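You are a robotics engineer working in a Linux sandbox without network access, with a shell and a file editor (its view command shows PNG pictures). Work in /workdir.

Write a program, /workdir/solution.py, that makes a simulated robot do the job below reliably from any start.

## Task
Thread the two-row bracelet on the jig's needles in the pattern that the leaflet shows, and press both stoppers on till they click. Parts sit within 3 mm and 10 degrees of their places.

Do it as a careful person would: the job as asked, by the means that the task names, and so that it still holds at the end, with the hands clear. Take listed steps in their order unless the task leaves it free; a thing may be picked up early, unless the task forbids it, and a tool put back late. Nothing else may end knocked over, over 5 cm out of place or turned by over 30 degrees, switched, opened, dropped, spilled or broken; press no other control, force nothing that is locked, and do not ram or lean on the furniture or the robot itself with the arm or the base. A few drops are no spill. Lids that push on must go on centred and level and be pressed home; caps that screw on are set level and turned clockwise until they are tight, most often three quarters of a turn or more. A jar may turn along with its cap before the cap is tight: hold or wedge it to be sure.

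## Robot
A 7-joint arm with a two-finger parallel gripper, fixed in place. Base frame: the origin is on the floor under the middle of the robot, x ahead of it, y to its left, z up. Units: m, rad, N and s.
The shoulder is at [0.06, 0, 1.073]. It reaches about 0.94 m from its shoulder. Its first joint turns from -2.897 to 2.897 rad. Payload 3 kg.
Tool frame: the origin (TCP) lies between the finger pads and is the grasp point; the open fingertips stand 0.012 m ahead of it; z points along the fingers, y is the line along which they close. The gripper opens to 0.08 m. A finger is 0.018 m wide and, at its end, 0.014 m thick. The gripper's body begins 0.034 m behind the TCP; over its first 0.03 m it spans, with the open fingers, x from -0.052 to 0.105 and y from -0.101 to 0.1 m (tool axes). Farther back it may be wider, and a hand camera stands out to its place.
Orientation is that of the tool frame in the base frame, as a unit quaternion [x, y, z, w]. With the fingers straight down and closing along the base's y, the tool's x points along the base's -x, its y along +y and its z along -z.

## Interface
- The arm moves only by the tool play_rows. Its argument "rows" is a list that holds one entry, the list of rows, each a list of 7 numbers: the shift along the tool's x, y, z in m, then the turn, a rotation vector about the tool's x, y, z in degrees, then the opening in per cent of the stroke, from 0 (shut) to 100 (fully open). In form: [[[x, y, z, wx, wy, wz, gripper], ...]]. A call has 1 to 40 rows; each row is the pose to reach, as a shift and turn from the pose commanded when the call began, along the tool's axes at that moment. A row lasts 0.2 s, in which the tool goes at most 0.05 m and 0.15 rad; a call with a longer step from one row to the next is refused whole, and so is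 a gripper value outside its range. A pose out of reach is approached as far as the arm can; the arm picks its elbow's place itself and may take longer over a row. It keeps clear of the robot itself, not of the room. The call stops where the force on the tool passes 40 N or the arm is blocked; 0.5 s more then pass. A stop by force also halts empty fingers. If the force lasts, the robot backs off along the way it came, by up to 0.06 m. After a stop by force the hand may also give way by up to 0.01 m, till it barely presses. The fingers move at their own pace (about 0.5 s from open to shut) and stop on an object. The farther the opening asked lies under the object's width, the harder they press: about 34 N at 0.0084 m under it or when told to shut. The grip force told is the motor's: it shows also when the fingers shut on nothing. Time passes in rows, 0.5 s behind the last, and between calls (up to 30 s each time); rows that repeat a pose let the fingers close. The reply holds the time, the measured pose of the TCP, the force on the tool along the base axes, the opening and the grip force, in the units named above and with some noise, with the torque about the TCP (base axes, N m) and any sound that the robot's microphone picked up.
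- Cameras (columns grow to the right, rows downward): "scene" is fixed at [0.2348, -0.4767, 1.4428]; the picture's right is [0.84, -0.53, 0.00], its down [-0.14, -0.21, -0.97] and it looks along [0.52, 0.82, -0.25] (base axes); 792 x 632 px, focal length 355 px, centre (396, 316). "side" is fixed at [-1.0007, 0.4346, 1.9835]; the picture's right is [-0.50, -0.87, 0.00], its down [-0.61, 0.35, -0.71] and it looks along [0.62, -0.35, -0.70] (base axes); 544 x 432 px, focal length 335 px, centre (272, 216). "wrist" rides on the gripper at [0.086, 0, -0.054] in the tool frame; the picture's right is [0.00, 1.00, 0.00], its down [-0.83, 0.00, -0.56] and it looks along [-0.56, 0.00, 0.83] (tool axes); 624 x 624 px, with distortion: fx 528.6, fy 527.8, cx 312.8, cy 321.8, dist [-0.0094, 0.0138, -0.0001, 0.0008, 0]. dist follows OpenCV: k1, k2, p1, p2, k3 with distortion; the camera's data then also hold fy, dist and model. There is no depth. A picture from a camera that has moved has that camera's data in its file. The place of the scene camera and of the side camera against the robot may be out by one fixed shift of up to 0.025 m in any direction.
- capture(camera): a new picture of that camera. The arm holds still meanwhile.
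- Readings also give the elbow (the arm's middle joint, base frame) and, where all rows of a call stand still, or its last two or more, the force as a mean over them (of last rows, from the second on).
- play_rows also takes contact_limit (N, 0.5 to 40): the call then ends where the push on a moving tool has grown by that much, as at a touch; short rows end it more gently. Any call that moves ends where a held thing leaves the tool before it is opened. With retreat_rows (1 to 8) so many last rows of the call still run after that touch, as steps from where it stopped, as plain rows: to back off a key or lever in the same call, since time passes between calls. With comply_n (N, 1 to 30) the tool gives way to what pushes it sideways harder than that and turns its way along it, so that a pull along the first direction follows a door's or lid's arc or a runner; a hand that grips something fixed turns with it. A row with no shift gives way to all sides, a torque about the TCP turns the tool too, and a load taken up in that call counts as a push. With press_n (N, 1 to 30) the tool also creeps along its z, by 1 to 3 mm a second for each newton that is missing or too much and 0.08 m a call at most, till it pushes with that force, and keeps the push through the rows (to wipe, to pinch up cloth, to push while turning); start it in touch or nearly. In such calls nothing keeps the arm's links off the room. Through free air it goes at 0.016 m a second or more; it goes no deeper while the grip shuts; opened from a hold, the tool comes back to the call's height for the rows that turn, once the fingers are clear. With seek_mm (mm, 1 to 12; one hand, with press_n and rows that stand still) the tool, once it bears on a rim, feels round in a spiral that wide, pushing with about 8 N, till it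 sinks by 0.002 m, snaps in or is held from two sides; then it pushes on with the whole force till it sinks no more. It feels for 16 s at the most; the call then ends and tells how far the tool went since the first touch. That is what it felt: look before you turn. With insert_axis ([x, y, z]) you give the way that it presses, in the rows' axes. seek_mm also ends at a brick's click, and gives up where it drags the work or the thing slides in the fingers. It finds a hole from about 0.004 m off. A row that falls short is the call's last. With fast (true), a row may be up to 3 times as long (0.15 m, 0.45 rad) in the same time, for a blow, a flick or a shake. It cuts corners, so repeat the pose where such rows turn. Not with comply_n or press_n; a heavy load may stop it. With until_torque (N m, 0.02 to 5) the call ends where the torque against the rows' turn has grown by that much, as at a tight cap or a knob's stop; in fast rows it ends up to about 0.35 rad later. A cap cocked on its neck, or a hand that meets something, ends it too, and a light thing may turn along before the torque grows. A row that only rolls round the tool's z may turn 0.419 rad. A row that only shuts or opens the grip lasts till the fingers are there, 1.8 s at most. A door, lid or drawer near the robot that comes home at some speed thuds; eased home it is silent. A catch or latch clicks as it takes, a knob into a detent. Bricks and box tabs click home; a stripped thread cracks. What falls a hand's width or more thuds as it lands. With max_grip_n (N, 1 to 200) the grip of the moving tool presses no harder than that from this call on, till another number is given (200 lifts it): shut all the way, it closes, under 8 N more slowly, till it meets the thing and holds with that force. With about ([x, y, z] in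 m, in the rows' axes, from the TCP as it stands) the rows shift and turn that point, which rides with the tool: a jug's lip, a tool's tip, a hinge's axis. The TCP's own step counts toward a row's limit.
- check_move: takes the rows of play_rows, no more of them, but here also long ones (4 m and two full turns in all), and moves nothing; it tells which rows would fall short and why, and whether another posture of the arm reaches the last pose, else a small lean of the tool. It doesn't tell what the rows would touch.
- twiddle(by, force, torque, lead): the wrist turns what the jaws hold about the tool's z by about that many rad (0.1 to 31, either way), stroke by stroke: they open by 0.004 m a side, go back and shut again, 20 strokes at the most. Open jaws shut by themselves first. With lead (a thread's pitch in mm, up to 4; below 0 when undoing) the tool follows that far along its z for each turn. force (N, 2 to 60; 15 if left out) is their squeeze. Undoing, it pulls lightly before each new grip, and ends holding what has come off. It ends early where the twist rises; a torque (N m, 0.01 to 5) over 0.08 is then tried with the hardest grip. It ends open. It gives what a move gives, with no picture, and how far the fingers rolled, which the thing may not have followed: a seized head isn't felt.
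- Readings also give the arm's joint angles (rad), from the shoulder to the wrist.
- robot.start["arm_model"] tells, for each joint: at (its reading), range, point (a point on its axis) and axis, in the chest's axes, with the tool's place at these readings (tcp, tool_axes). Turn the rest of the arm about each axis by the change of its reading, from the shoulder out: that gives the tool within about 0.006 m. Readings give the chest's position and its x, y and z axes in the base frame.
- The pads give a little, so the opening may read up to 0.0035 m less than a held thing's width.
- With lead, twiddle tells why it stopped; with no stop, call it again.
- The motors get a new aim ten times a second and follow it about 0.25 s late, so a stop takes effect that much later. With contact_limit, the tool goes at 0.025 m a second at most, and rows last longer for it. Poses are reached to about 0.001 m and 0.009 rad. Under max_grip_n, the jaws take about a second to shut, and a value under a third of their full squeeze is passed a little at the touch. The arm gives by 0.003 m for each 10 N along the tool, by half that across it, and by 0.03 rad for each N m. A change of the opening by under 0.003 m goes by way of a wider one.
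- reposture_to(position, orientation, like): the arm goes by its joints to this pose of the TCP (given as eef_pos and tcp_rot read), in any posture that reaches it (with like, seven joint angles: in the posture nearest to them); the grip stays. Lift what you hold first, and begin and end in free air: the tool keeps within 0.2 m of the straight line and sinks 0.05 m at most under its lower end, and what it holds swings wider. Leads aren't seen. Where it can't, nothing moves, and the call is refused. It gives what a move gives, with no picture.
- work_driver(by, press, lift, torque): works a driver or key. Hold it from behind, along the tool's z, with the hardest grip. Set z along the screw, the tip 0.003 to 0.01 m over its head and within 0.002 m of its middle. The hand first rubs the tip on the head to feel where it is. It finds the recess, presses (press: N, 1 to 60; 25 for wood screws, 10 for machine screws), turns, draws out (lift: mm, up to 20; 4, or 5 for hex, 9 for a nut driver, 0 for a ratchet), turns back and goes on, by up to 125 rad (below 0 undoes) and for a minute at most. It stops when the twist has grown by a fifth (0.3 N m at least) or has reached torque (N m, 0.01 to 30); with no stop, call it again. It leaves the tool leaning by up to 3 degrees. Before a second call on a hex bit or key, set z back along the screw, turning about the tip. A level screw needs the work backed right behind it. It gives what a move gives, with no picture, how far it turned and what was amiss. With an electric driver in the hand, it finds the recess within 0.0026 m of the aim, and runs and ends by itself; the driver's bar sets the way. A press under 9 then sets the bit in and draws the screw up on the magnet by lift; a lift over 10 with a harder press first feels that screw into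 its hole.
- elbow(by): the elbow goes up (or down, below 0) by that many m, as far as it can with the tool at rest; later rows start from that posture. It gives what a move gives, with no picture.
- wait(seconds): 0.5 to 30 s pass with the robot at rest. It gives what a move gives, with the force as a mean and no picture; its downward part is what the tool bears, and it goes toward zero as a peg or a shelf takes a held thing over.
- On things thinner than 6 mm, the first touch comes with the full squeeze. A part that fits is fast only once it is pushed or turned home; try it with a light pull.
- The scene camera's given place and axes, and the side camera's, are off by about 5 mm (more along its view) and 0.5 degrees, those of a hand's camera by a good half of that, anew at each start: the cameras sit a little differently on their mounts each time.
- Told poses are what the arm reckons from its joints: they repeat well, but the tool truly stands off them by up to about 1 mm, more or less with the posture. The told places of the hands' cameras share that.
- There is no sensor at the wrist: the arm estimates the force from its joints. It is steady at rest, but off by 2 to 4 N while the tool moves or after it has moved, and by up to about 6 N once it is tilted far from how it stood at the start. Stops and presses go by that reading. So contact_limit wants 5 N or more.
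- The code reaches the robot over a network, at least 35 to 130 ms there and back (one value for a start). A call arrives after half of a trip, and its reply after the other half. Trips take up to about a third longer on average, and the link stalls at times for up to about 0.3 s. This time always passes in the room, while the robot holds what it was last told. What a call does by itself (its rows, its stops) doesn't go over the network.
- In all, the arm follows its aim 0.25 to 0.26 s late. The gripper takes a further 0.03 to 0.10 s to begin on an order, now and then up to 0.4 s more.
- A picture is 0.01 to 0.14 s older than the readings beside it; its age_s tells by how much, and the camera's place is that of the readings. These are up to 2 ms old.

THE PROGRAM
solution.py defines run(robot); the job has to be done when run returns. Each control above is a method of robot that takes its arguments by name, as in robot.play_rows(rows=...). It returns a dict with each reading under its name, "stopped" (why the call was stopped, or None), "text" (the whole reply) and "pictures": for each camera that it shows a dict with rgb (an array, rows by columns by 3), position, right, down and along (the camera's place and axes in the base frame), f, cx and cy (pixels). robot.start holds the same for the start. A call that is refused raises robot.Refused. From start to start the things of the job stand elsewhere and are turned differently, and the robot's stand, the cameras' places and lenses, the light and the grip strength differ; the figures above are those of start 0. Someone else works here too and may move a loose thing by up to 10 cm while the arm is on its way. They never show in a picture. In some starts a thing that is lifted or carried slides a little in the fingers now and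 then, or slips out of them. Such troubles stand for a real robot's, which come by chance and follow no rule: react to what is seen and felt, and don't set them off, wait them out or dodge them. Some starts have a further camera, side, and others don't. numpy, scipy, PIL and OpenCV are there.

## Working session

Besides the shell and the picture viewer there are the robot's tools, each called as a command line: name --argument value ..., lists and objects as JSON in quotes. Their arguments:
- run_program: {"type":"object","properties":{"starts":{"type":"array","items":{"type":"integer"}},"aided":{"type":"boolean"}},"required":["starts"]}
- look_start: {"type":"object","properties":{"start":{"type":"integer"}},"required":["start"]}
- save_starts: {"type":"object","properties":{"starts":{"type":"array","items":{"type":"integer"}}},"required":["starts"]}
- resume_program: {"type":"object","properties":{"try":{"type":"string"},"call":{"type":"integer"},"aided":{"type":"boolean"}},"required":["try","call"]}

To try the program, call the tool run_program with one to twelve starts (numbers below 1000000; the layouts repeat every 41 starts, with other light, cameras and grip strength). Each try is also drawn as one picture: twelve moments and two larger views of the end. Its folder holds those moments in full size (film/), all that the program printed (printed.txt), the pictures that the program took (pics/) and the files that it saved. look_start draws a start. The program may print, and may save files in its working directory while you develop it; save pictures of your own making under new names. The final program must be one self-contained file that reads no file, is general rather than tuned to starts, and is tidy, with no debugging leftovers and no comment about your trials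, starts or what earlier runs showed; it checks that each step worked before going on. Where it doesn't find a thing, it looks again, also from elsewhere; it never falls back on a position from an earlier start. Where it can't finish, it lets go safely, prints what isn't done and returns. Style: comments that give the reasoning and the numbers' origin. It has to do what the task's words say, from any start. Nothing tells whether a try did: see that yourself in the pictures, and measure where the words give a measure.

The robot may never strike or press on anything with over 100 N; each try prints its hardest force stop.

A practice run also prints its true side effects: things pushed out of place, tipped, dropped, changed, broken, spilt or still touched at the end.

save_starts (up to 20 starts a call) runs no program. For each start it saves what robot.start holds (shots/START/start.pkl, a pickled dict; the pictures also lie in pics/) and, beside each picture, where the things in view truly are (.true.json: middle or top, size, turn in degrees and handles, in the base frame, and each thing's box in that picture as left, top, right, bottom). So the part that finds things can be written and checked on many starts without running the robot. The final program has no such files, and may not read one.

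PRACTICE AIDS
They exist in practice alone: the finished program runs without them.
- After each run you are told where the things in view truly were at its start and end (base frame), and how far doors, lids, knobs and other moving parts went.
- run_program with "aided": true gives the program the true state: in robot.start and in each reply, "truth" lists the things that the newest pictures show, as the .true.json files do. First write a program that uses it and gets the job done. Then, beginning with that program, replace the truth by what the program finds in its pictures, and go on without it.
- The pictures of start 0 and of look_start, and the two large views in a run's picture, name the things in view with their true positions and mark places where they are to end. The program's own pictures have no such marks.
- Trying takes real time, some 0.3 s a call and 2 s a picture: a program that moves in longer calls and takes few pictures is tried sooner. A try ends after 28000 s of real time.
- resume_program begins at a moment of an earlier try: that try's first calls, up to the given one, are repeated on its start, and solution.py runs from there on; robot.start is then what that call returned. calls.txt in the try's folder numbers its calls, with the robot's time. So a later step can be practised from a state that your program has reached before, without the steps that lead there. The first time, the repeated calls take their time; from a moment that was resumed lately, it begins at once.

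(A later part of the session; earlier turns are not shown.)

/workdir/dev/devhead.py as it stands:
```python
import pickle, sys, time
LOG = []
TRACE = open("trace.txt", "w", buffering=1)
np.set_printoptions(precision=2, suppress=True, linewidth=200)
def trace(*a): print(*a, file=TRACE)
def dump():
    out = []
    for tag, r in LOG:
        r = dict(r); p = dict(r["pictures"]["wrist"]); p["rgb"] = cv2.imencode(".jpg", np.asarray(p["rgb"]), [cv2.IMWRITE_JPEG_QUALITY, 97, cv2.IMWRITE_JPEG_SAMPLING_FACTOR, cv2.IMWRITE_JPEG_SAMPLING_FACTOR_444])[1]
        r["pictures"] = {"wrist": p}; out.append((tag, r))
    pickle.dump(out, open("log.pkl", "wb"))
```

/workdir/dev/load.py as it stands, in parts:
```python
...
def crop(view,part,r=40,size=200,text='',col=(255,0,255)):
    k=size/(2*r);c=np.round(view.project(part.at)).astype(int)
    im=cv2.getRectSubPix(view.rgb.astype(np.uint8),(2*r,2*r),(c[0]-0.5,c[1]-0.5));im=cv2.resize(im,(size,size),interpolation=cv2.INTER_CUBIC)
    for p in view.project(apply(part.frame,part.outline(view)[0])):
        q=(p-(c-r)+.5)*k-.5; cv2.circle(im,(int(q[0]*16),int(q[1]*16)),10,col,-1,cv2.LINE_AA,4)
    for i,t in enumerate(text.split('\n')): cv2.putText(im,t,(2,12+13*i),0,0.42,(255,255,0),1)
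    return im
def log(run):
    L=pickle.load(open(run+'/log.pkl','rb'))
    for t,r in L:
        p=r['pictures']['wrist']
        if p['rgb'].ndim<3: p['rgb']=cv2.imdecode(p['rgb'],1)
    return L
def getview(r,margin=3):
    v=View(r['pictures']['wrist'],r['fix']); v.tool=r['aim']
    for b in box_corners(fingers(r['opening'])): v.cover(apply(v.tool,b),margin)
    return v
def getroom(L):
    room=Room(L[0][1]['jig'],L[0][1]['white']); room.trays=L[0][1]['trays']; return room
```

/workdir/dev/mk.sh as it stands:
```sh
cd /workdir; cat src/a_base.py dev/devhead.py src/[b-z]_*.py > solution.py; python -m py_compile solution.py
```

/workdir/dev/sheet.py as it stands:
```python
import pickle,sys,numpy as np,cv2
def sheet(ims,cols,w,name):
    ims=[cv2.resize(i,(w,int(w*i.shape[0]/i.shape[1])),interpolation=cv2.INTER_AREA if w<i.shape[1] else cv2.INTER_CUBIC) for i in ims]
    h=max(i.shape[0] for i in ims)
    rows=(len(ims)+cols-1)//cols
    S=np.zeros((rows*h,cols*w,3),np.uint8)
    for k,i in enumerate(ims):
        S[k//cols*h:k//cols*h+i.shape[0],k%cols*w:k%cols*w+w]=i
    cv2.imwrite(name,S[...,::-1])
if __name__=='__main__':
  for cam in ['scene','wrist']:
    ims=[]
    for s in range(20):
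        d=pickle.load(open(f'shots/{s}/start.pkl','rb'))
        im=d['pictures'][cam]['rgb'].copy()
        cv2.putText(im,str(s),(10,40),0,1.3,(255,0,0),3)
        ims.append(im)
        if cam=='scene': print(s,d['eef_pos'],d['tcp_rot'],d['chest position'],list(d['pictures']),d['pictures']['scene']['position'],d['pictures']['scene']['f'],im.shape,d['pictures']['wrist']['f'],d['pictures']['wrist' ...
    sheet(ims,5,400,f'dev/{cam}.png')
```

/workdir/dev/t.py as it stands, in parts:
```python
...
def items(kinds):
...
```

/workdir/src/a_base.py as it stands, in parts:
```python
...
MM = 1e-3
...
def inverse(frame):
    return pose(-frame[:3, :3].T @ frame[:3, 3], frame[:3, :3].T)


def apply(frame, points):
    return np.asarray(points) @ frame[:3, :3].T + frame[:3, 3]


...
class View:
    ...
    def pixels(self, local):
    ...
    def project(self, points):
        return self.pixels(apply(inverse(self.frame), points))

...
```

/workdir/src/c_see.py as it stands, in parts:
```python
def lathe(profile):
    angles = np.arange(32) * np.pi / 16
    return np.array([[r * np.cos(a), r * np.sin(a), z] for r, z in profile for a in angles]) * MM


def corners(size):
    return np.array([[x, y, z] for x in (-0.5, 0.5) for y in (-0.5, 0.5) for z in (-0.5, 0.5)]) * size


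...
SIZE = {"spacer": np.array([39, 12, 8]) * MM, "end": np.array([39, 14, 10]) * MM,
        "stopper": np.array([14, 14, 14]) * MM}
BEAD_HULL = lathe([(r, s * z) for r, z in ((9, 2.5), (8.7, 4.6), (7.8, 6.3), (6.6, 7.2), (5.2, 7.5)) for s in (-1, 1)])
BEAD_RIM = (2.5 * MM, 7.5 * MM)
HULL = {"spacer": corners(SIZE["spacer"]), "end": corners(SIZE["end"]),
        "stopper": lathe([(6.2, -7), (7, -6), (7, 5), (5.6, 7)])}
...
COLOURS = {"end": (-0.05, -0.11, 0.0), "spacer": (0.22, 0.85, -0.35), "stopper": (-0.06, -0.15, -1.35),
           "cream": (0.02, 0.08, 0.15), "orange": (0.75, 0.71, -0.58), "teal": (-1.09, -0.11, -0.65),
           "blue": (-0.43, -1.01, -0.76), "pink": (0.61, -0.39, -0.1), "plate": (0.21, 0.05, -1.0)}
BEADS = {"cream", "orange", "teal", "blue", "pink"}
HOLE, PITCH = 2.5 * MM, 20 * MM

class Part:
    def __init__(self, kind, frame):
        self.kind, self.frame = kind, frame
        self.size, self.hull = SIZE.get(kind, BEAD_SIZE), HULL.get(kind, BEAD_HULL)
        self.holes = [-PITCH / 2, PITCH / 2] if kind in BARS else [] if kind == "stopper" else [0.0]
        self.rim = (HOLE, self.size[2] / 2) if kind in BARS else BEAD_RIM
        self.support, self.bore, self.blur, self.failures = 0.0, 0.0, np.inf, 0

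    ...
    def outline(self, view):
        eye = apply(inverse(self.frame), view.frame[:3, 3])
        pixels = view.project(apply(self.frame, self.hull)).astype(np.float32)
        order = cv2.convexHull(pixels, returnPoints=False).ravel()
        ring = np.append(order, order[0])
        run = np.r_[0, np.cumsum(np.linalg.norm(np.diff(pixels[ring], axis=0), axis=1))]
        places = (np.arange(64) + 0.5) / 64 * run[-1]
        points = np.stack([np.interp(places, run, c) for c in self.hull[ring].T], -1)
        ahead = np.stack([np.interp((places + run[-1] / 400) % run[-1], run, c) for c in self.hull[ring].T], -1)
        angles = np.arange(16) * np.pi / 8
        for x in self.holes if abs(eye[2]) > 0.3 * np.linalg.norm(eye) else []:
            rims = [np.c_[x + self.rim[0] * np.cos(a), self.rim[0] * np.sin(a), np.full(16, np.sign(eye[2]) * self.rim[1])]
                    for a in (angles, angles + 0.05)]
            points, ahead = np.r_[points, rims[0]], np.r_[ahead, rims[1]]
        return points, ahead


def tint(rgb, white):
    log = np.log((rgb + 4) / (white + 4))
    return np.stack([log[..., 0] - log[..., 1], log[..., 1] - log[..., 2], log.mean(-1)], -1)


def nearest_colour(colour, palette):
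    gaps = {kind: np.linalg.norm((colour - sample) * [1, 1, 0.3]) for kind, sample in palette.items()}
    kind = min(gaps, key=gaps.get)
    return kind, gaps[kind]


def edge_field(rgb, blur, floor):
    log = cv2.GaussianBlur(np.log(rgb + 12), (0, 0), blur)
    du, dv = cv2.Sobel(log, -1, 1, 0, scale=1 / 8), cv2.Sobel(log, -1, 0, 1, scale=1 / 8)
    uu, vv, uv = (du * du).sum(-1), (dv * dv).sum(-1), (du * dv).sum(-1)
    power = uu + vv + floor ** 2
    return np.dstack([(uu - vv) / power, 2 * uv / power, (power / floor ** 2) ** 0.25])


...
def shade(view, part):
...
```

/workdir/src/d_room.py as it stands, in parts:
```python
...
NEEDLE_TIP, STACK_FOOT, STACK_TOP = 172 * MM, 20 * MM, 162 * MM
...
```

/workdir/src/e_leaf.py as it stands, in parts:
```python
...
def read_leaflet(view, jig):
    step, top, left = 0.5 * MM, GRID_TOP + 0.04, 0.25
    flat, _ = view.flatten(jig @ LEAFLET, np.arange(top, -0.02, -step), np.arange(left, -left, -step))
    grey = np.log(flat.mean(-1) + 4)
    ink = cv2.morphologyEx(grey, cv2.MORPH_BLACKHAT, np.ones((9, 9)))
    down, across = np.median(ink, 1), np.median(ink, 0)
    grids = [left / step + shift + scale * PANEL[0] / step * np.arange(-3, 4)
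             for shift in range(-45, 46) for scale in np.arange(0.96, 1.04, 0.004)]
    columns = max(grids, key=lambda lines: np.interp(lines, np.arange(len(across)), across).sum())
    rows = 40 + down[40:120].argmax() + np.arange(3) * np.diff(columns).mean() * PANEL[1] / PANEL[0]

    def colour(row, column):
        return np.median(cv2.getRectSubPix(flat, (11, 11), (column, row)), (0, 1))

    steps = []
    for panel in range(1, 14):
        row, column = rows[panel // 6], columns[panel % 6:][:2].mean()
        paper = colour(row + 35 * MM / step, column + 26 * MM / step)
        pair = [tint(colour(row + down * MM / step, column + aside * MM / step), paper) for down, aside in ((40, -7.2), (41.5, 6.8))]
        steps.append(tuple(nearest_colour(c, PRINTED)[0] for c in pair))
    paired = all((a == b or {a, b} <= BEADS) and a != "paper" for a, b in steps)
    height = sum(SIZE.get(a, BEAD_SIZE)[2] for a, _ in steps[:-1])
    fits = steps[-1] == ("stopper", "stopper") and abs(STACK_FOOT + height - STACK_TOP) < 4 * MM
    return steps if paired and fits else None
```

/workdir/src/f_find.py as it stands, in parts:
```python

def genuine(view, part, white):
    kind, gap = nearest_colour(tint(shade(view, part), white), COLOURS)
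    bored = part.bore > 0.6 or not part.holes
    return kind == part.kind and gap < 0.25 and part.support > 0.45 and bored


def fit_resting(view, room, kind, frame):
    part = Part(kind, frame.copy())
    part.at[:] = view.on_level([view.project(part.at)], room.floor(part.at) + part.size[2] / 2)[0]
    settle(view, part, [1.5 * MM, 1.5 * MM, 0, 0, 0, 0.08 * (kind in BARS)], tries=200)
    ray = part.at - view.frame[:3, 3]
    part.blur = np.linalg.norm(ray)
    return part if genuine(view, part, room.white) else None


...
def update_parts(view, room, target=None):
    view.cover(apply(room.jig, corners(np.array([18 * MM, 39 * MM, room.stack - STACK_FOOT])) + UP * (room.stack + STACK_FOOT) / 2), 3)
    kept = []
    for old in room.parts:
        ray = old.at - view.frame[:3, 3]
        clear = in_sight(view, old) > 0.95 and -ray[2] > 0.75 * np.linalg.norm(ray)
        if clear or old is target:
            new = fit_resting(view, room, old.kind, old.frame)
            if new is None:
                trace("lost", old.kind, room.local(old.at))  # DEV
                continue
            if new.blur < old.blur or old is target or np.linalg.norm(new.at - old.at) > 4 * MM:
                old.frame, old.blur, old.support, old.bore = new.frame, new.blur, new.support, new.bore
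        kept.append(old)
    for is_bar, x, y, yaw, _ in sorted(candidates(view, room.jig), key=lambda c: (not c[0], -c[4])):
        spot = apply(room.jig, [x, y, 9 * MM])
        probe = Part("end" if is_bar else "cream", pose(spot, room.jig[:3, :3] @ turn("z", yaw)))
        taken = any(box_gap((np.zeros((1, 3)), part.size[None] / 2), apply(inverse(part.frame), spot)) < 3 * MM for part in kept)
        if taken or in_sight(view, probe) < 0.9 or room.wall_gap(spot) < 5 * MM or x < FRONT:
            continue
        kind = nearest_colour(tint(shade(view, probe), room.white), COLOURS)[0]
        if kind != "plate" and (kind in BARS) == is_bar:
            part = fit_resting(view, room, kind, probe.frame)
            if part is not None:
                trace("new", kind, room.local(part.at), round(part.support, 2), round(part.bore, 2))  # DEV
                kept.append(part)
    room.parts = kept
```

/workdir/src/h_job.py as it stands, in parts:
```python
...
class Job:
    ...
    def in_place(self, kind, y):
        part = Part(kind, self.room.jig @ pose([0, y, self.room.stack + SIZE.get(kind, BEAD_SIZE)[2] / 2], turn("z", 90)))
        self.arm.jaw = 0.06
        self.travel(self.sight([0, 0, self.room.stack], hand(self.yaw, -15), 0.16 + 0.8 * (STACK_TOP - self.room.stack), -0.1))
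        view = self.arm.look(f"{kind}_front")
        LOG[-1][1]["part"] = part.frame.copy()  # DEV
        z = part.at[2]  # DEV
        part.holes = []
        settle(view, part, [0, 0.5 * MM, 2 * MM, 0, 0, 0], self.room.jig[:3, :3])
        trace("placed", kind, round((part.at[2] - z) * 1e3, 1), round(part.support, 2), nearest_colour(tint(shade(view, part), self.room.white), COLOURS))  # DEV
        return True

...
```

```bash
cd /workdir && python - <<'E'
c=open('src/c_see.py').read()
c=c.replace('''    log = cv2.GaussianBlur(np.log(rgb + 12), (0, 0), blur)
    du, dv = cv2.Sobel(log, -1, 1, 0, scale=1 / 8), cv2.Sobel(log, -1, 0, 1, scale=1 / 8)
''','''    smooth, level = cv2.GaussianBlur(rgb, (0, 0), blur), 8 * (cv2.GaussianBlur(rgb, (0, 0), 6) + 12)
    du, dv = cv2.Sobel(smooth, -1, 1, 0) / level, cv2.Sobel(smooth, -1, 0, 1) / level
''')
open('src/c_see.py','w').write(c)
E
cat >> dev/t.py <<'E'
E
time python dev/t.py; grep -A1 'held shut' runs/010_start4/trace.txt | head -0; grep -B3 'shut$' runs/010_start4/trace.txt | grep play | awk 'NR%3==0' | cut -c1-150 | head -20; grep -B1 '_in$' runs/010_start4/trace.txt | grep play | cut -c1-150
```

```text
47
[8.42 3.88 3.33 7.77 2.17 6.86] -1.6923501696018137
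[8.36 3.52 3.28 7.75 2.15 6.85] -1.748113731231126
[8.33 3.68 3.41 7.83 2.16 6.84] -1.7535866436601166
[8.26 3.41 3.38 7.82 2.16 6.81] -1.7594225366025509
spacer 20 [38.71 11.88  7.62  2.36  3.87] -2.319440372836266
spacer 20 [38.69 11.86  7.6   2.34  3.79] -2.3505936476291565
spacer 20 [38.7  11.86  7.59  2.34  3.77] -2.356958077201931
end 4 [38.76 13.83  9.31  2.38  4.83] -2.0924030872175616
end 4 [38.77 13.83  9.31  2.38  4.79] -2.1141619897897606
end 4 [38.77 13.83  9.31  2.38  4.79] -2.1151582490496654
  play 1 [388.5 250.8 754.1] [ 0.3 -0.3 -0.3] [ 0.12 -0.11  0.13] [0.6, 0.6, 1.3] 0.0136 62.6 None 
  play 1 [175.4 407.7 754.1] [-0.2  0.  -0.3] [ 0.11 -0.04  0.03] [0.2, 0.5, 1.4] 0.0168 84.0 None 
  play 1 [ 75.  521.7 754.1] [-0.4 -0.3 -0.1] [-0.02  0.26  0.03] [-0.2, -0.6, 1.0] 0.0164 104.8 None 
  play 1 [699.  313.3 754.1] [-0.   0.2 -0.2] [ 0.01 -0.16  0.08] [-0.5, 1.5, 2.0] 0.0112 125.0 None 
  play 1 [ 28.3 653.2 754.1] [-0.3 -0.3 -0.2] [-0.11  0.04  0.03] [-0.1, -0.7, 1.2] 0.0164 146.0 None 
  play 1 [  9.4 604.4 754.1] [-0.6 -0.1 -0.4] [-0.    0.   -0.08] [0.7, 0.5, 2.4] 0.0168 168.1 None 
  play 1 [290.3 372.9 754.1] [-0.2  0.7 -0. ] [0.07 0.15 0.1 ] [-0.8, -0.3, 0.5] 0.0112 187.8 None 
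  play 1 [208.5 587.6 758.1] [ 0.1  0.2 -0. ] [-0.    0.   -0.08] [0.6, -1.2, 0.9] 0.0164 210.2 None 
  play 1 [330.6 314.6 754.1] [-0.2 -0.  -0.4] [-0.08 -0.08 -0.19] [0.9, -1.4, 1.3] 0.0164 238.1 None 
  play 1 [214.8 767.9 755.2] [-0.2  0.2  0.5] [-0.24 -0.03  0.1 ] [-0.2, 0.3, 1.7] 0.0157 257.9 None 
  play 1 [281.5 741.7 754.1] [-0.1 -0.1  0.1] [ 0.02 -0.16  0.05] [0.9, -0.2, 1.6] 0.0168 279.1 None 
  play 1 [628.5 338.8 754.1] [0.3 0.3 0.4] [0.11 0.04 0.15] [-0.7, 0.4, 2.1] 0.0115 299.3 None 
  play 1 [355.2 609.3 754.1] [-0.3  0.3  0.4] [ 0.11  0.23 -0.05] [0.3, -0.8, 1.7] 0.0168 320.3 None 
  play 1 [224.2 389.1 754.1] [-0.5  0.  -0. ] [-0.2   0.11  0.03] [0.1, 0.1, 1.7] 0.0168 341.4 None 
  play 1 [521.  262.4 758.1] [-0.6 -0.1  0.1] [-0.02 -0.11 -0.14] [0.2, -0.9, -0.2] 0.0378 411.0 None 
  play 1 [341.2 474.7 755.2] [-0.3 -0.2  0.3] [-0.08  0.07 -0.23] [-1.0, 0.8, 0.8] 0.0157 432.7 None 
  play 9 [405.8 405.8 901.1] [ 0.3  0.1 -0.5] [ 0.11 -0.04  0.16] [-0.1, 1.0, 1.2] 0.0136 68.7 None 
  play 9 [398.7 412.8 901.1] [-0.2 -0.3 -0.1] [0.04 0.11 0.16] [-0.9, 0.8, 2.1] 0.0168 89.9 None 
  play 9 [412.9 398.7 901.1] [ 0.2  0.  -0.2] [-0.02  0.26  0.16] [2.0, -0.7, 1.8] 0.0164 111.2 None 
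  play 9 [405.8 405.8 901.1] [ 0.3 -0.4 -0.5] [0.09 0.21 0.16] [0.1, 0.7, 0.5] 0.0115 131.1 None 
  play 9 [398.7 412.8 901.1] [ 0.1 -0.5 -0.4] [-0.11  0.04  0.16] [-0.9, -0.9, 3.0] 0.0164 153.1 None 
  play 9 [412.9 398.7 901.1] [ 0.2 -0.7 -0.3] [0.   0.   0.06] [-0.6, -1.4, 2.2] 0.0168 175.0 None 
  play 9 [405.8 405.8 901.1] [-0.4 -0.4  0.2] [-0.    0.   -0.09] [-1.4, 0.8, 2.2] 0.0115 195.1 None 
  play 9 [398.7 412.8 901.1] [-0.  -0.1  0.4] [-0.06  0.15  0.16] [-0.2, 0.2, 2.7] 0.0164 215.9 None 
  play 9 [412.9 398.7 901.1] [ 0.1 -0.1  0.3] [-0.11  0.04  0.06] [0.8, 0.1, 1.8] 0.0164 243.8 None 
  play 9 [399.5 412.1 902.2] [-0.5  0.  -0. ] [-0.23 -0.09  0.06] [0.1, -1.0, 1.5] 0.0157 264.6 None 
  play 9 [412.9 398.7 901.1] [-0.3 -0.4  0.2] [-0.04 -0.11 -0.2 ] [-0.9, -0.5, 1.9] 0.0168 285.7 None 
  play 9 [405.8 405.8 901.1] [-0.4 -0.4  0.5] [-0.19 -0.17  0.16] [1.0, -0.3, 1.2] 0.0115 306.6 None 
  play 9 [398.7 412.8 901.1] [-0.1 -0.5 -0. ] [-0.11  0.04  0.06] [0.9, -1.1, 1.8] 0.0168 326.6 None 
  play 9 [412.9 398.7 901.1] [-0.2 -0.2 -0.2] [-0.21  0.09  0.27] [0.2, -1.4, 1.9] 0.0168 347.3 None 
  play 9 [404.7 404.7 901.1] [0.2 0.6 0.2] [ 0.26 -0.02  0.11] [0.4, 1.1, 1.1] 0.0378 418.6 None 
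  play 9 [398.  413.6 902.2] [-0.5 -0.3  0.1] [-0.05 -0.04 -0.22] [-0.2, -0.1, 1.7] 0.0157 438.2 None 
real	0m17.098s
user	0m16.534s
sys	0m0.760s
```

```bash
cd /workdir && python - <<'E'
c=open('src/c_see.py').read()
a=c.index('BEAD_HULL ='); b=c.index('HULL = {')
c=c[:a]+'''BEAD_HULL = lathe([(4.85 + 3.6 * np.cos(a), side * (4.4 + 3.3 * np.sin(a)))
                   for a in np.linspace(0, np.pi / 2, 6) for side in (-1, 1)])
BEAD_RIM = (2.2 * MM, 6.85 * MM)
BEVEL = np.array([0.25, 0.15, 0.5]) * MM
'''+c[b:]
c=c.replace('corners(SIZE["spacer"]), "end": corners(SIZE["end"])','corners(SIZE["spacer"] - BEVEL), "end": corners(SIZE["end"] - BEVEL)')
c=c.replace("self.rim = (HOLE, self.size[2] / 2) if","self.rim = (2.35 * MM, self.size[2] / 2 - 0.2 * MM) if")
c=c.replace("HOLE, PITCH = 2.5 * MM, 20 * MM","PITCH = 20 * MM")
c=c.replace("np.diff(pixels[ring], axis=0), axis=1))]","np.diff(pixels[ring], axis=0), axis=1) + 1e-6)]")
open('src/c_see.py','w').write(c)
f=open('src/f_find.py').read()
f=f.replace('''def genuine(view, part, white):
    kind, gap = nearest_colour(tint(shade(view, part), white), COLOURS)
    bored = part.bore > 0.6 or not part.holes
    return kind == part.kind and gap < 0.25 and part.support > 0.45 and bored
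''','''def genuine(view, part, white, leeway):
    gap = colour_gap(tint(shade(view, part), white), COLOURS[part.kind])
    bored = part.bore > 0.55 or not part.holes
    return gap < leeway and part.support > 0.42 and bored
''').replace("def fit_resting(view, room, kind, frame):","def fit_resting(view, room, kind, frame, leeway):").replace("genuine(view, part, room.white)","genuine(view, part, room.white, leeway)").replace("old.kind, old.frame)","old.kind, old.frame, 0.45)").replace("kind, probe.frame)","kind, probe.frame, 0.25)")
open('src/f_find.py','w').write(f)
c=open('src/c_see.py').read()
c=c.replace('''def nearest_colour(colour, palette):
    gaps = {kind: np.linalg.norm((colour - sample) * [1, 1, 0.3]) for kind, sample in palette.items()}
    kind = min(gaps, key=gaps.get)
    return kind, gaps[kind]
''','''def colour_gap(colour, sample):
    return np.linalg.norm((colour - sample) * [1, 1, 0.3])


def nearest_colour(colour, palette):
    return min(palette, key=lambda kind: colour_gap(colour, palette[kind]))
''')
open('src/c_see.py','w').write(c)
E
sed -i 's/COLOURS)\[0\]/COLOURS)/; s/PRINTED)\[0\]/PRINTED)/' src/*.py
sed -i 's/nearest_colour(tint(shade(view, part), self.room.white), COLOURS))  # DEV/tint(shade(view, part), self.room.white))  # DEV/' src/h_job.py
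sh dev/mk.sh
```

```text
(no output)
```

run_program --starts '[4,2,9,11]'

```text
start 4: the program ran to its end; ended at 483 s after 351 calls; force stops 0; side effects: none; picture: runs/011_start4/film.png
truly, at the start (base frame, m): end bar middle [0.396, 0.324, 0.745], turned 85.0 degrees; teal barrel bead middle [0.175, 0.408, 0.747], turned 4.0 degrees; cream barrel bead middle [0.342, 0.475, 0.747], turned -30.0 degrees; spacer bar middle [0.519, 0.263, 0.748], turned 64.0 degrees; cream barrel bead middle [0.074, 0.523, 0.747], turned 78.0 degrees; orange barrel bead middle [0.281, 0.742, 0.747], turned -69.0 degrees; spacer bar middle [0.699, 0.314, 0.744], turned 98.0 degrees; orange barrel bead middle [0.009, 0.605, 0.747], turned -45.0 degrees; teal barrel bead middle [0.114, 0.722, 0.747], turned -41.0 degrees; teal barrel bead middle [0.331, 0.315, 0.747], turned 133.0 degrees; orange barrel bead middle [0.356, 0.61, 0.747], turned -10.0 degrees; spacer bar middle [0.629, 0.339, 0.744], turned -141.0 degrees; orange barrel bead middle [0.208, 0.588, 0.751], turned 139.0 degrees; cream barrel bead middle [0.028, 0.654, 0.747], turned 144.0 degrees; spacer bar middle [0.291, 0.373, 0.744], turned -139.0 degrees; cream barrel bead middle [0.224, 0.39, 0.747], turned -106.0 degrees
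truly, at the end (base frame, m): end bar middle [0.405, 0.405, 0.896], turned 135.0 degrees; teal barrel bead middle [0.398, 0.413, 0.777], turned 2.0 degrees; cream barrel bead middle [0.398, 0.413, 0.883], turned -65.0 degrees; spacer bar middle [0.406, 0.406, 0.849], turned -45.0 degrees; cream barrel bead middle [0.413, 0.399, 0.777], turned 80.0 degrees; orange barrel bead middle [0.398, 0.413, 0.861], turned -38.0 degrees; spacer bar middle [0.405, 0.406, 0.789], turned 136.0 degrees; orange barrel bead middle [0.413, 0.399, 0.8], turned -49.0 degrees; teal barrel bead middle [0.413, 0.399, 0.823], turned -30.0 degrees; teal barrel bead middle [0.399, 0.413, 0.838], turned 173.0 degrees; orange barrel bead middle [0.412, 0.399, 0.838], turned 50.0 degrees; spacer bar middle [0.406, 0.405, 0.872], turned -47.0 degrees; orange barrel bead middle [0.399, 0.412, 0.823], turned 145.0 degrees; cream barrel bead middle [0.399, 0.412, 0.8], turned 129.0 degrees; spacer bar middle [0.407, 0.405, 0.811], turned -44.0 degrees; cream barrel bead middle [0.412, 0.399, 0.861], turned -97.0 degrees
Done.

start 2: the program ran to its end; ended at 657 s after 440 calls; force stops 0; side effects: none; picture: runs/011_start2/film.png
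truly, at the start (base frame, m): end bar middle [0.519, 0.338, 0.749], turned 5.0 degrees; teal barrel bead middle [0.257, 0.453, 0.747], turned -123.0 degrees; cream barrel bead middle [0.108, 0.473, 0.747], turned 88.0 degrees; spacer bar middle [0.301, 0.375, 0.744], turned 50.0 degrees; cream barrel bead middle [0.301, 0.643, 0.747], turned -51.0 degrees; orange barrel bead middle [-0.039, 0.641, 0.747], turned 176.0 degrees; spacer bar middle [0.312, 0.284, 0.744], turned -169.0 degrees; orange barrel bead middle [0.223, 0.541, 0.751], turned -96.0 degrees; teal barrel bead middle [0.023, 0.724, 0.747], turned -42.0 degrees; teal barrel bead middle [0.134, 0.834, 0.747], turned -147.0 degrees; orange barrel bead middle [0.023, 0.568, 0.747], turned 128.0 degrees; spacer bar middle [0.582, 0.311, 0.748], turned 117.0 degrees; orange barrel bead middle [0.217, 0.411, 0.747], turned -44.0 degrees; cream barrel bead middle [0.32, 0.581, 0.747], turned -87.0 degrees; spacer bar middle [0.662, 0.379, 0.744], turned 128.0 degrees; cream barrel bead middle [0.167, 0.716, 0.751], turned 55.0 degrees
truly, at the end (base frame, m): end bar middle [0.356, 0.456, 0.765], turned -46.0 degrees; spacer bar middle [0.355, 0.456, 0.811], turned 135.0 degrees; spacer bar middle [0.355, 0.456, 0.789], turned 135.0 degrees; spacer bar middle [0.467, 0.54, 0.744], turned 72.0 degrees; spacer bar middle [0.356, 0.455, 0.849], turned 135.0 degrees; end bar middle [0.355, 0.456, 0.888], turned 133.0 degrees; bead stopper middle [0.594, 0.383, 0.747], turned 4.0 degrees; blue barrel bead middle [0.12, 0.59, 0.751], turned -45.0 degrees; barrel bead tray middle [0.155, 0.628, 0.745], turned -45.0 degrees; blue barrel bead middle [0.193, 0.664, 0.751], turned -45.0 degrees
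Not done: no stopper could be picked up

start 9: the program ran to its end; ended at 414 s after 278 calls; force stops 0; side effects: none; picture: runs/011_start9/film.png
truly, at the start (base frame, m): end bar middle [0.26, -0.403, 0.749], turned 17.0 degrees; teal barrel bead middle [0.857, -0.022, 0.747], turned -153.0 degrees; cream barrel bead middle [0.523, 0.037, 0.747], turned -90.0 degrees; spacer bar middle [0.237, -0.262, 0.744], turned 134.0 degrees; cream barrel bead middle [0.3, -0.187, 0.747], turned 128.0 degrees; orange barrel bead middle [0.77, 0.055, 0.751], turned -165.0 degrees; spacer bar middle [0.36, -0.576, 0.744], turned 55.0 degrees; orange barrel bead middle [0.781, -0.085, 0.747], turned -67.0 degrees; teal barrel bead middle [0.827, 0.073, 0.747], turned 101.0 degrees; teal barrel bead middle [0.664, 0.083, 0.751], turned 70.0 degrees; orange barrel bead middle [0.507, -0.073, 0.747], turned -162.0 degrees; spacer bar middle [0.428, -0.485, 0.744], turned -119.0 degrees; orange barrel bead middle [0.569, -0.164, 0.747], turned 14.0 degrees; cream barrel bead middle [0.361, -0.124, 0.747], turned 132.0 degrees; spacer bar middle [0.404, -0.105, 0.744], turned 92.0 degrees; cream barrel bead middle [0.731, 0.085, 0.751], turned -45.0 degrees
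truly, at the end (base frame, m): end bar middle [0.506, -0.206, 0.765], turned 45.0 degrees; teal barrel bead middle [0.857, -0.022, 0.747], turned -153.0 degrees; cream barrel bead middle [0.513, -0.198, 0.8], turned -90.0 degrees; spacer bar middle [0.61, -0.271, 0.744], turned -177.0 degrees; cream barrel bead middle [0.3, -0.187, 0.747], turned 128.0 degrees; spacer bar middle [0.506, -0.206, 0.856], turned -135.0 degrees; orange barrel bead middle [0.513, -0.199, 0.815], turned -128.0 degrees; teal barrel bead middle [0.512, -0.199, 0.777], turned 115.0 degrees; teal barrel bead middle [0.556, -0.113, 0.748], turned 147.0 degrees; orange barrel bead middle [0.499, -0.213, 0.8], turned -160.0 degrees; spacer bar middle [0.531, -0.208, 0.76], turned -116.0 degrees; orange barrel bead middle [0.512, -0.199, 0.83], turned -11.0 degrees; cream barrel bead middle [0.498, -0.213, 0.777], turned 129.0 degrees; spacer bar middle [0.505, -0.205, 0.789], turned 45.0 degrees; teal barrel bead middle [0.498, -0.213, 0.815], turned 42.0 degrees; end bar middle [0.419, -0.169, 0.745], turned -58.0 degrees
Not done: no cream could be picked up

start 11: the program ran to its end; ended at 687 s after 455 calls; force stops 0; side effects: none; picture: runs/011_start11/film.png
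truly, at the start (base frame, m): end bar middle [0.412, -0.128, 0.745], turned 2.0 degrees; teal barrel bead middle [0.484, 0.521, 0.751], turned 175.0 degrees; cream barrel bead middle [0.427, 0.339, 0.747], turned 17.0 degrees; spacer bar middle [0.597, -0.288, 0.744], turned -33.0 degrees; cream barrel bead middle [0.67, 0.374, 0.747], turned -18.0 degrees; orange barrel bead middle [0.429, 0.253, 0.747], turned 14.0 degrees; spacer bar middle [0.695, -0.057, 0.744], turned -118.0 degrees; orange barrel bead middle [0.445, 0.436, 0.747], turned 62.0 degrees; teal barrel bead middle [0.666, 0.57, 0.747], turned -129.0 degrees; teal barrel bead middle [0.481, 0.325, 0.751], turned 95.0 degrees; orange barrel bead middle [0.626, 0.324, 0.751], turned 104.0 degrees; spacer bar middle [0.639, -0.102, 0.748], turned 83.0 degrees; orange barrel bead middle [0.515, 0.095, 0.747], turned 0.0 degrees; cream barrel bead middle [0.453, 0.221, 0.747], turned 115.0 degrees; spacer bar middle [0.491, -0.122, 0.748], turned 68.0 degrees; cream barrel bead middle [0.718, 0.389, 0.747], turned 113.0 degrees
truly, at the end (base frame, m): end bar middle [0.573, 0.142, 0.888], turned 89.0 degrees; cream barrel bead middle [0.574, 0.152, 0.8], turned 23.0 degrees; spacer bar middle [0.602, 0.145, 0.758], turned -78.0 degrees; orange barrel bead middle [0.574, 0.152, 0.815], turned -26.0 degrees; teal barrel bead middle [0.574, 0.152, 0.777], turned 5.0 degrees; spacer bar middle [0.582, 0.136, 0.864], turned 29.0 degrees; orange barrel bead middle [0.573, 0.152, 0.845], turned 68.0 degrees; spacer bar middle [0.583, 0.13, 0.811], turned 169.0 degrees; cream barrel bead middle [0.574, 0.152, 0.86], turned -149.0 degrees; teal barrel bead middle [0.574, 0.151, 0.83], turned -26.0 degrees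; end bar middle [0.574, 0.142, 0.765], turned -90.0 degrees; bead stopper middle [0.574, 0.152, 0.909], turned -99.0 degrees; bead stopper middle [0.657, -0.302, 0.747], turned 157.0 degrees; blue barrel bead middle [0.606, 0.402, 0.751], turned -90.0 degrees; pink barrel bead middle [0.554, 0.354, 0.751], turned -90.0 degrees; barrel bead tray middle [0.555, 0.402, 0.745], turned -90.0 degrees
Not done: no stopper could be picked up
```

```bash
cd /workdir && for s in 2 9 11; do echo == $s; awk '/^FETCH/{p=($2=="spacer"||$2=="end")} p' runs/011_start$s/trace.txt | grep -v -e '^new' -e '^seen' -e '^plan' -e '^marks' | awk '/^  play/{ if ($0 !~ /None $/) print; next} /^  look/{ if ($3 ~ /_in/) print; next} 1' | cut -c1-200 | awk '!/^held/ || (++n%2==1)' | head -42; done
```

```text
== 2
FETCH end [  33.05 -198.04    9.  ] yaw=50 pitch=0 skew=0 w=14 aside=0.0 lift=0 slack=6.0 gap=11.4 body=40 reach=56 cost=0.3
held shut [0.  0.  8.8] [ 0.94 -0.01  0.  ] [-0. -0.  0.] 0.94 0.96
held above [0.  0.  8.8] [ 0.92 -0.04  0.  ] [ 0.  0. -0.] 0.85 0.89
  look 22 end_in
  play 1 [355.  455.4 901.4] [ 0.2  0.3 -0. ] [0.15 0.06 0.36] [0.1, -1.6, 1.8] 0.0237 72.8 None thud
placed end 0.4 0.83 [-0.05 -0.1  -0.45]
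FETCH spacer [-151.88  -90.13    4.  ] yaw=56 pitch=0 skew=0 w=12 aside=0.0 lift=0 slack=6.0 gap=38.4 body=36 reach=63 cost=0.3
held shut [0.  0.  9.8] [0.72 0.27 0.  ] [ 0. -0.  0.] 0.83 0.82
held above [0.  0.  9.8] [ 2.61 -0.2   0.  ] [0. 0. 0.] 0.68 0.86
  look 42 spacer_in
  play 1 [355.  455.4 901.4] [0.2 0.4 0.5] [-0.04 -0.11  0.  ] [0.1, -0.6, 2.9] 0.0215 147.4 None thud
placed spacer -0.6 0.83 [ 0.28  0.73 -0.85]
FETCH spacer [-95.63 -18.22   4.  ] yaw=-84 pitch=0 skew=0 w=12 aside=0.0 lift=0 slack=6.0 gap=42.6 body=27 reach=108 cost=0.4
held shut [0.  0.  9.8] [ 0.08 -0.16  0.  ] [ 0. -0. -0.] 0.87 0.86
held above [0.  0.  9.8] [-0.08  0.26  0.  ] [ 0. -0.  0.] 0.87 0.78
  look 60 spacer_in
placed spacer -0.1 0.78 [ 0.27  0.89 -0.65]
FETCH spacer [ 163.07 -270.62    4.  ] yaw=174 pitch=0 skew=0 w=12 aside=0.0 lift=0 slack=6.0 gap=31.7 body=18 reach=31 cost=1.6
FETCH spacer [ 163.67 -269.78    4.  ] yaw=-7 pitch=0 skew=0 w=12 aside=0.0 lift=0 slack=6.0 gap=31.1 body=13 reach=83 cost=4.9
held shut [0.  0.  9.8] [ 1.83 -0.09  0.  ] [-0.  0.  0.] 0.86 0.85
held above [0.  0.  9.8] [ 2.29 -0.14  0.  ] [-0.  0.  0.] 0.88 0.85
  look 92 spacer_in
placed spacer -0.3 0.79 [ 0.28  0.92 -0.59]
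FETCH spacer [  59.56 -262.3     8.  ] yaw=-100 pitch=-16 skew=8 w=39 aside=0.0 lift=0 slack=6.0 gap=0.7 body=29 reach=120 cost=8.8
held shut [ 0.    0.   12.29] [-0.33 -0.16  0.  ] [-0.  0. -0.] 0.87 0.77
held above [ 0.    0.   12.29] [-0.34 -0.14  0.  ] [-0.  0. -0.] 0.91 0.79
  play 9 [352.6 453.  903.4] [ -7.8   0.5 -22.7] [ 0.   -0.03 -0.03] [-0.6, -1.3, 2.1] 0.0381 394.5 stopped in row 5: the force on the tool changed by as much as was asked; the commanded pose now lies
  look 110 spacer_in
  play 1 [353.1 454.2 927.4] [ 0.5 -0.9  0.1] [0. 0. 0.] [-0.9, -0.7, 2.4] 0.0481 395.5 None thud
placed spacer 1.3 0.11 [ 0.16  0.01 -0.17]
FETCH end [ -83.57 -427.39    5.  ] yaw=-72 pitch=0 skew=0 w=14 aside=-6.8 lift=0 slack=6.0 gap=4.2 body=33 reach=152 cost=0.8
held shut [-6.75  0.    8.8 ] [-1.17 -0.04  0.  ] [ 0.  0. -0.] 0.86 0.81
held above [-6.75  0.    8.8 ] [-1.35 -0.05  0.  ] [ 0. -0. -0.] 0.85 0.92
  look 128 end_in
placed end 0.3 0.51 [-0.01  0.06 -0.18]
== 9
FETCH end [ -33.24 -313.04    9.  ] yaw=-28 pitch=0 skew=0 w=14 aside=0.0 lift=0 slack=6.0 gap=25.7 body=33 reach=125 cost=0.1
held shut [0.  0.  8.8] [-0.56  0.38  0.  ] [0. 0. 0.] 0.86 0.92
held above [0.  0.  8.8] [-0.65  0.38  0.  ] [ 0. -0.  0.] 0.74 0.91
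  look 23 end_in
  play 1 [ 505.9 -206.   900.6] [-0.7 -0.8  0.4] [-0.15  0.06  0.18] [-1.4, -2.5, 2.1] 0.0235 78.0 None thud
placed end 0.9 0.8 [-0.07 -0.12 -0.49]
FETCH spacer [-143.43   -1.26    4.  ] yaw=47 pitch=0 skew=0 w=12 aside=0.0 lift=0 slack=6.0 gap=34.4 body=27 reach=72 cost=0.2
held shut [0.  0.  9.8] [1.72 0.55 0.  ] [ 0.  0. -0.] 0.92 0.9
held above [0.  0.  9.8] [ 1.76  0.37 -0.  ] [-0.  0.  0.] 0.9 0.86
  look 41 spacer_in
  play 1 [ 505.9 -206.   900.6] [-0.8 -0.2  0.1] [-0.26  0.02 -0.08] [0.9, -0.8, 0.9] 0.0214 145.6 None thud
placed spacer -0.1 0.83 [ 0.26  0.67 -0.82]
FETCH spacer [-149.21 -230.03    4.  ] yaw=-91 pitch=0 skew=0 w=12 aside=0.0 lift=0 slack=6.0 gap=43.6 body=27 reach=29 cost=0.5
held shut [0.  0.  9.8] [-1.06  0.33  0.  ] [ 0.  0. -0.] 0.87 0.9
held above [0.  0.  9.8] [-1.09  0.29  0.  ] [-0. -0. -0.] 0.92 0.86
  play 9 [ 505.9 -206.   900.6] [ -1.1  -0.1 -23.7] [ 0.26 -0.02  0.28] [0.0, -1.0, 1.4] 0.0115 208.5 stopped in row 5: the force on the tool changed by as much as was asked; the commanded pose now li
  look 59 spacer_in
placed spacer 2.5 0.04 [ 0.    0.06 -0.14]
FETCH spacer [ 143.31 -252.77    4.  ] yaw=-74 pitch=0 skew=0 w=39 aside=0.0 lift=0 slack=6.0 gap=32.2 body=25 reach=139 cost=1.9
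held shut [0.  0.  9.8] [-1.78  0.27  0.  ] [-0.  0. -0.] 0.91 0.87
held above [0.  0.  9.8] [-1.84  0.34  0.  ] [ 0. -0. -0.] 0.93 0.86
  play 9 [ 505.9 -206.   900.6] [ -0.3  -1.  -23.7] [-0.11  0.04  0.23] [-0.9, 0.1, 5.0] 0.038 323.4 stopped in row 5: the force on the tool changed by as much as was asked; the commanded pose now lie
  look 91 spacer_in
  play 1 [ 505.4 -206.9  924.3] [-0.1 -0.1  0.1] [-0.   -0.    0.15] [-1.6, -0.5, 4.2] 0.0481 324.6 None thud
placed spacer 4.8 -0.0 [ 0.05 -0.   -0.05]
FETCH spacer [ 160.12 -364.62    4.  ] yaw=-139 pitch=-8 skew=30 w=12 aside=2.3 lift=0 slack=6.0 gap=32.2 body=16 reach=78 cost=5.1
held shut [ 2.25  0.   10.73] [-0.04  0.56  0.  ] [-0. -0.  0.] 0.9 0.79
held above [ 2.25  0.   10.73] [-0.18  0.51  0.  ] [-0.  0. -0.] 0.86 0.85
  play 9 [ 506.4 -205.5  901.7] [ -3.7   0.3 -24.5] [ 0.19 -0.24  0.18] [1.3, -2.3, 1.7] 0.0113 389.4 stopped in row 4: the force on the tool changed by as much as was asked; the commanded pose now li
  look 109 spacer_in
placed spacer 3.8 0.16 [-0.01  0.    0.12]
== 11
FETCH end [-102.13  -72.67    5.  ] yaw=-82 pitch=0 skew=0 w=14 aside=0.0 lift=0 slack=6.0 gap=27.9 body=34 reach=113 cost=0.4
held shut [0.  0.  8.8] [1.52 0.21 0.  ] [-0. -0.  0.] 0.9 0.86
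held above [0.  0.  8.8] [1.52 0.29 0.  ] [-0.  0. -0.] 0.84 0.91
  play 9 [574.5 141.8 902.1] [ -0.8  -0.1 -11.8] [-0.16 -0.16 -0.02] [0.0, 1.3, 0.7] 0.0133 69.9 stopped in row 8: the force on the tool changed by as much as was asked; the commanded pose now lies on
  look 21 end_in
  play 1 [574.6 142.6 913.9] [ 0.9 -0.4 -0.3] [ 0.49  0.16 -0.  ] [0.6, 1.0, 0.5] 0.0235 70.9 None thud
placed end -0.3 0.81 [-0.05 -0.13 -0.43]
FETCH spacer [ 120.86 -198.93    4.  ] yaw=-38 pitch=-8 skew=-10 w=12 aside=2.3 lift=0 slack=6.0 gap=12.3 body=22 reach=140 cost=2.0
held shut [ 2.25  0.   10.73] [-0.12  0.19  0.  ] [-0. -0. -0.] 0.89 0.83
held above [ 2.25  0.   10.73] [-0.21  0.32  0.  ] [-0.  0. -0.] 0.81 0.87
  look 40 spacer_in
  play 1 [574.5 142.5 903.2] [-1.1  0.  -0.2] [ 0.08  0.13 -0.11] [0.9, 0.4, -0.8] 0.0212 143.0 None thud
placed spacer 0.4 0.81 [ 0.16  0.79 -0.79]
FETCH spacer [ -82.63 -264.06    8.  ] yaw=76 pitch=0 skew=8 w=39 aside=-1.5 lift=0 slack=6.0 gap=4.9 body=30 reach=23 cost=2.7
held shut [-1.5  0.   9.8] [ 0.22  0.42 -0.  ] [ 0. -0. -0.] 0.57 0.46
held above [-1.5  0.   9.8] [-0.21  0.57  0.  ] [-0.  0. -0.] 0.66 0.29
  play 9 [573.  141.8 902.1] [ -0.4   0.6 -23.9] [0.11 0.23 0.02] [0.4, -0.4, 1.5] 0.0384 209.5 stopped in row 5: the force on the tool changed by as much as was asked; the commanded pose now lies on 
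  look 58 spacer_in
placed spacer -3.1 0.1 [ 0.06  0.06 -0.26]
FETCH spacer [  64.66 -244.46    8.  ] yaw=83 pitch=0 skew=0 w=39 aside=6.0 lift=0 slack=6.0 gap=1.8 body=39 reach=22 cost=5.3
lost spacer [ 0.06 -0.24  0.01]
FETCH spacer [  21.87 -429.62    4.  ] yaw=-152 pitch=0 skew=-30 w=12 aside=9.0 lift=0 slack=4.0 gap=1.8 body=32 reach=81 cost=6.4
  play 4 [ 601.5 -296.   755.1] [ 0.3  1.3 -8.2] [-0.37 -0.17 -0.14] [0.2, 0.2, 0.0] 0.0327 334.4 stopped in row 4: the force on the tool changed by as much as was asked; the commanded pose now lies o
FETCH spacer [  21.77 -429.84    4.  ] yaw=-153 pitch=0 skew=-30 w=12 aside=9.0 lift=0 slack=4.0 gap=2.2 body=32 reach=80 cost=8.9
held shut [ 9.  -0.   9.8] [1.72 0.71 0.  ] [-0. -0.  0.] 0.93 0.82
held above [ 9.  -0.   9.8] [1.65 0.73 0.  ] [-0. -0. -0.] 0.91 0.79
  play 9 [574.5 150.8 902.1] [  0.3  -0.7 -23.7] [-0.16 -0.   -0.19] [-0.3, -0.6, 0.9] 0.0113 351.0 stopped in row 4: the force on the tool changed by as much as was asked; the commanded pose now lies
  look 92 spacer_in
  play 1 [575.2 150.5 925.8] [ 0.  -0.   0.1] [-0.16 -0.    0.  ] [-0.2, -0.3, 0.3] 0.0214 352.1 None thud
placed spacer 2.2 -0.04 [ 0.   -0.   -0.02]
FETCH spacer [  65.83 -236.11    8.  ] yaw=-89 pitch=0 skew=8 w=39 aside=-6.0 lift=0 slack=6.0 gap=3.7 body=39 reach=126 cost=4.3
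held shut [-6.   0.   9.8] [-3.7   0.31  0.  ] [ 0. -0.  0.] 0.55 0.44
held above [-6.   0.   9.8] [-1.28  0.13  0.  ] [-0. -0.  0.] 0.52 0.36
  play 9 [568.5 141.8 902.1] [ -0.3  -0.8 -23.2] [-0.34  0.11  0.02] [0.6, -1.0, 1.3] 0.0386 429.4 stopped in row 4: the force on the tool changed by as much as was asked; the commanded pose now lies 
  look 115 spacer_in
placed spacer 2.1 0.13 [ 0.15  0.51 -0.4 ]
FETCH end [-162.67 -270.      5.  ] yaw=-88 pitch=0 skew=0 w=14 aside=0.0 lift=0 slack=6.0 gap=45.7 body=45 reach=88 cost=0.4
FETCH end [-162.51 -268.72    5.  ] yaw=-88 pitch=0 skew=0 w=14 aside=0.0 lift=0 slack=6.0 gap=45.5 body=45 reach=87 cost=3.4
held shut [0.  0.  8.8] [-0.89  0.35  0.  ] [-0. -0.  0.] 0.84 0.86
held above [0.  0.  8.8] [-1.08  0.38  0.  ] [0. 0. 0.] 0.82 0.88
  look 136 end_in
placed end 2.6 0.34 [ 0.04  0.05 -0.24]
```

```bash
cd /workdir && cat > dev/t.py <<'E'
exec(open('dev/load.py').read())
ims=[]
for s,idx in ((2,110),(9,59),(9,91),(9,109),(11,58),(11,92)):
    L=log(f'runs/011_start{s}'); room=getroom(L)
    held=L[idx-1][1]['held']
    for i in (idx-3,idx-1,idx):
        t,r=L[i]; v=getview(r); k=t.split('_')[0]
        T=v.told@inverse(inverse(L[idx-1][1]['aim'])@View(L[idx-1][1]['pictures']['wrist']).told)
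        p=Part(k,(T if i>idx-3 else L[idx-2][1]['aim'])@held)
        im=crop(v,p,130,300,f'{s} {i} {t}'); 
        c=np.round(v.project(p.at))
        for y in(-.01,.01):
            q=(v.project(apply(room.jig,[0,y,NEEDLE_TIP]))-(c-130))*300/260; cv2.drawMarker(im,q.astype(int),(0,255,0),0,8)
        ims.append(im)
sheet(ims,6,300,'dev/a.png')
E
python dev/t.py
```

```text
(no output)
```

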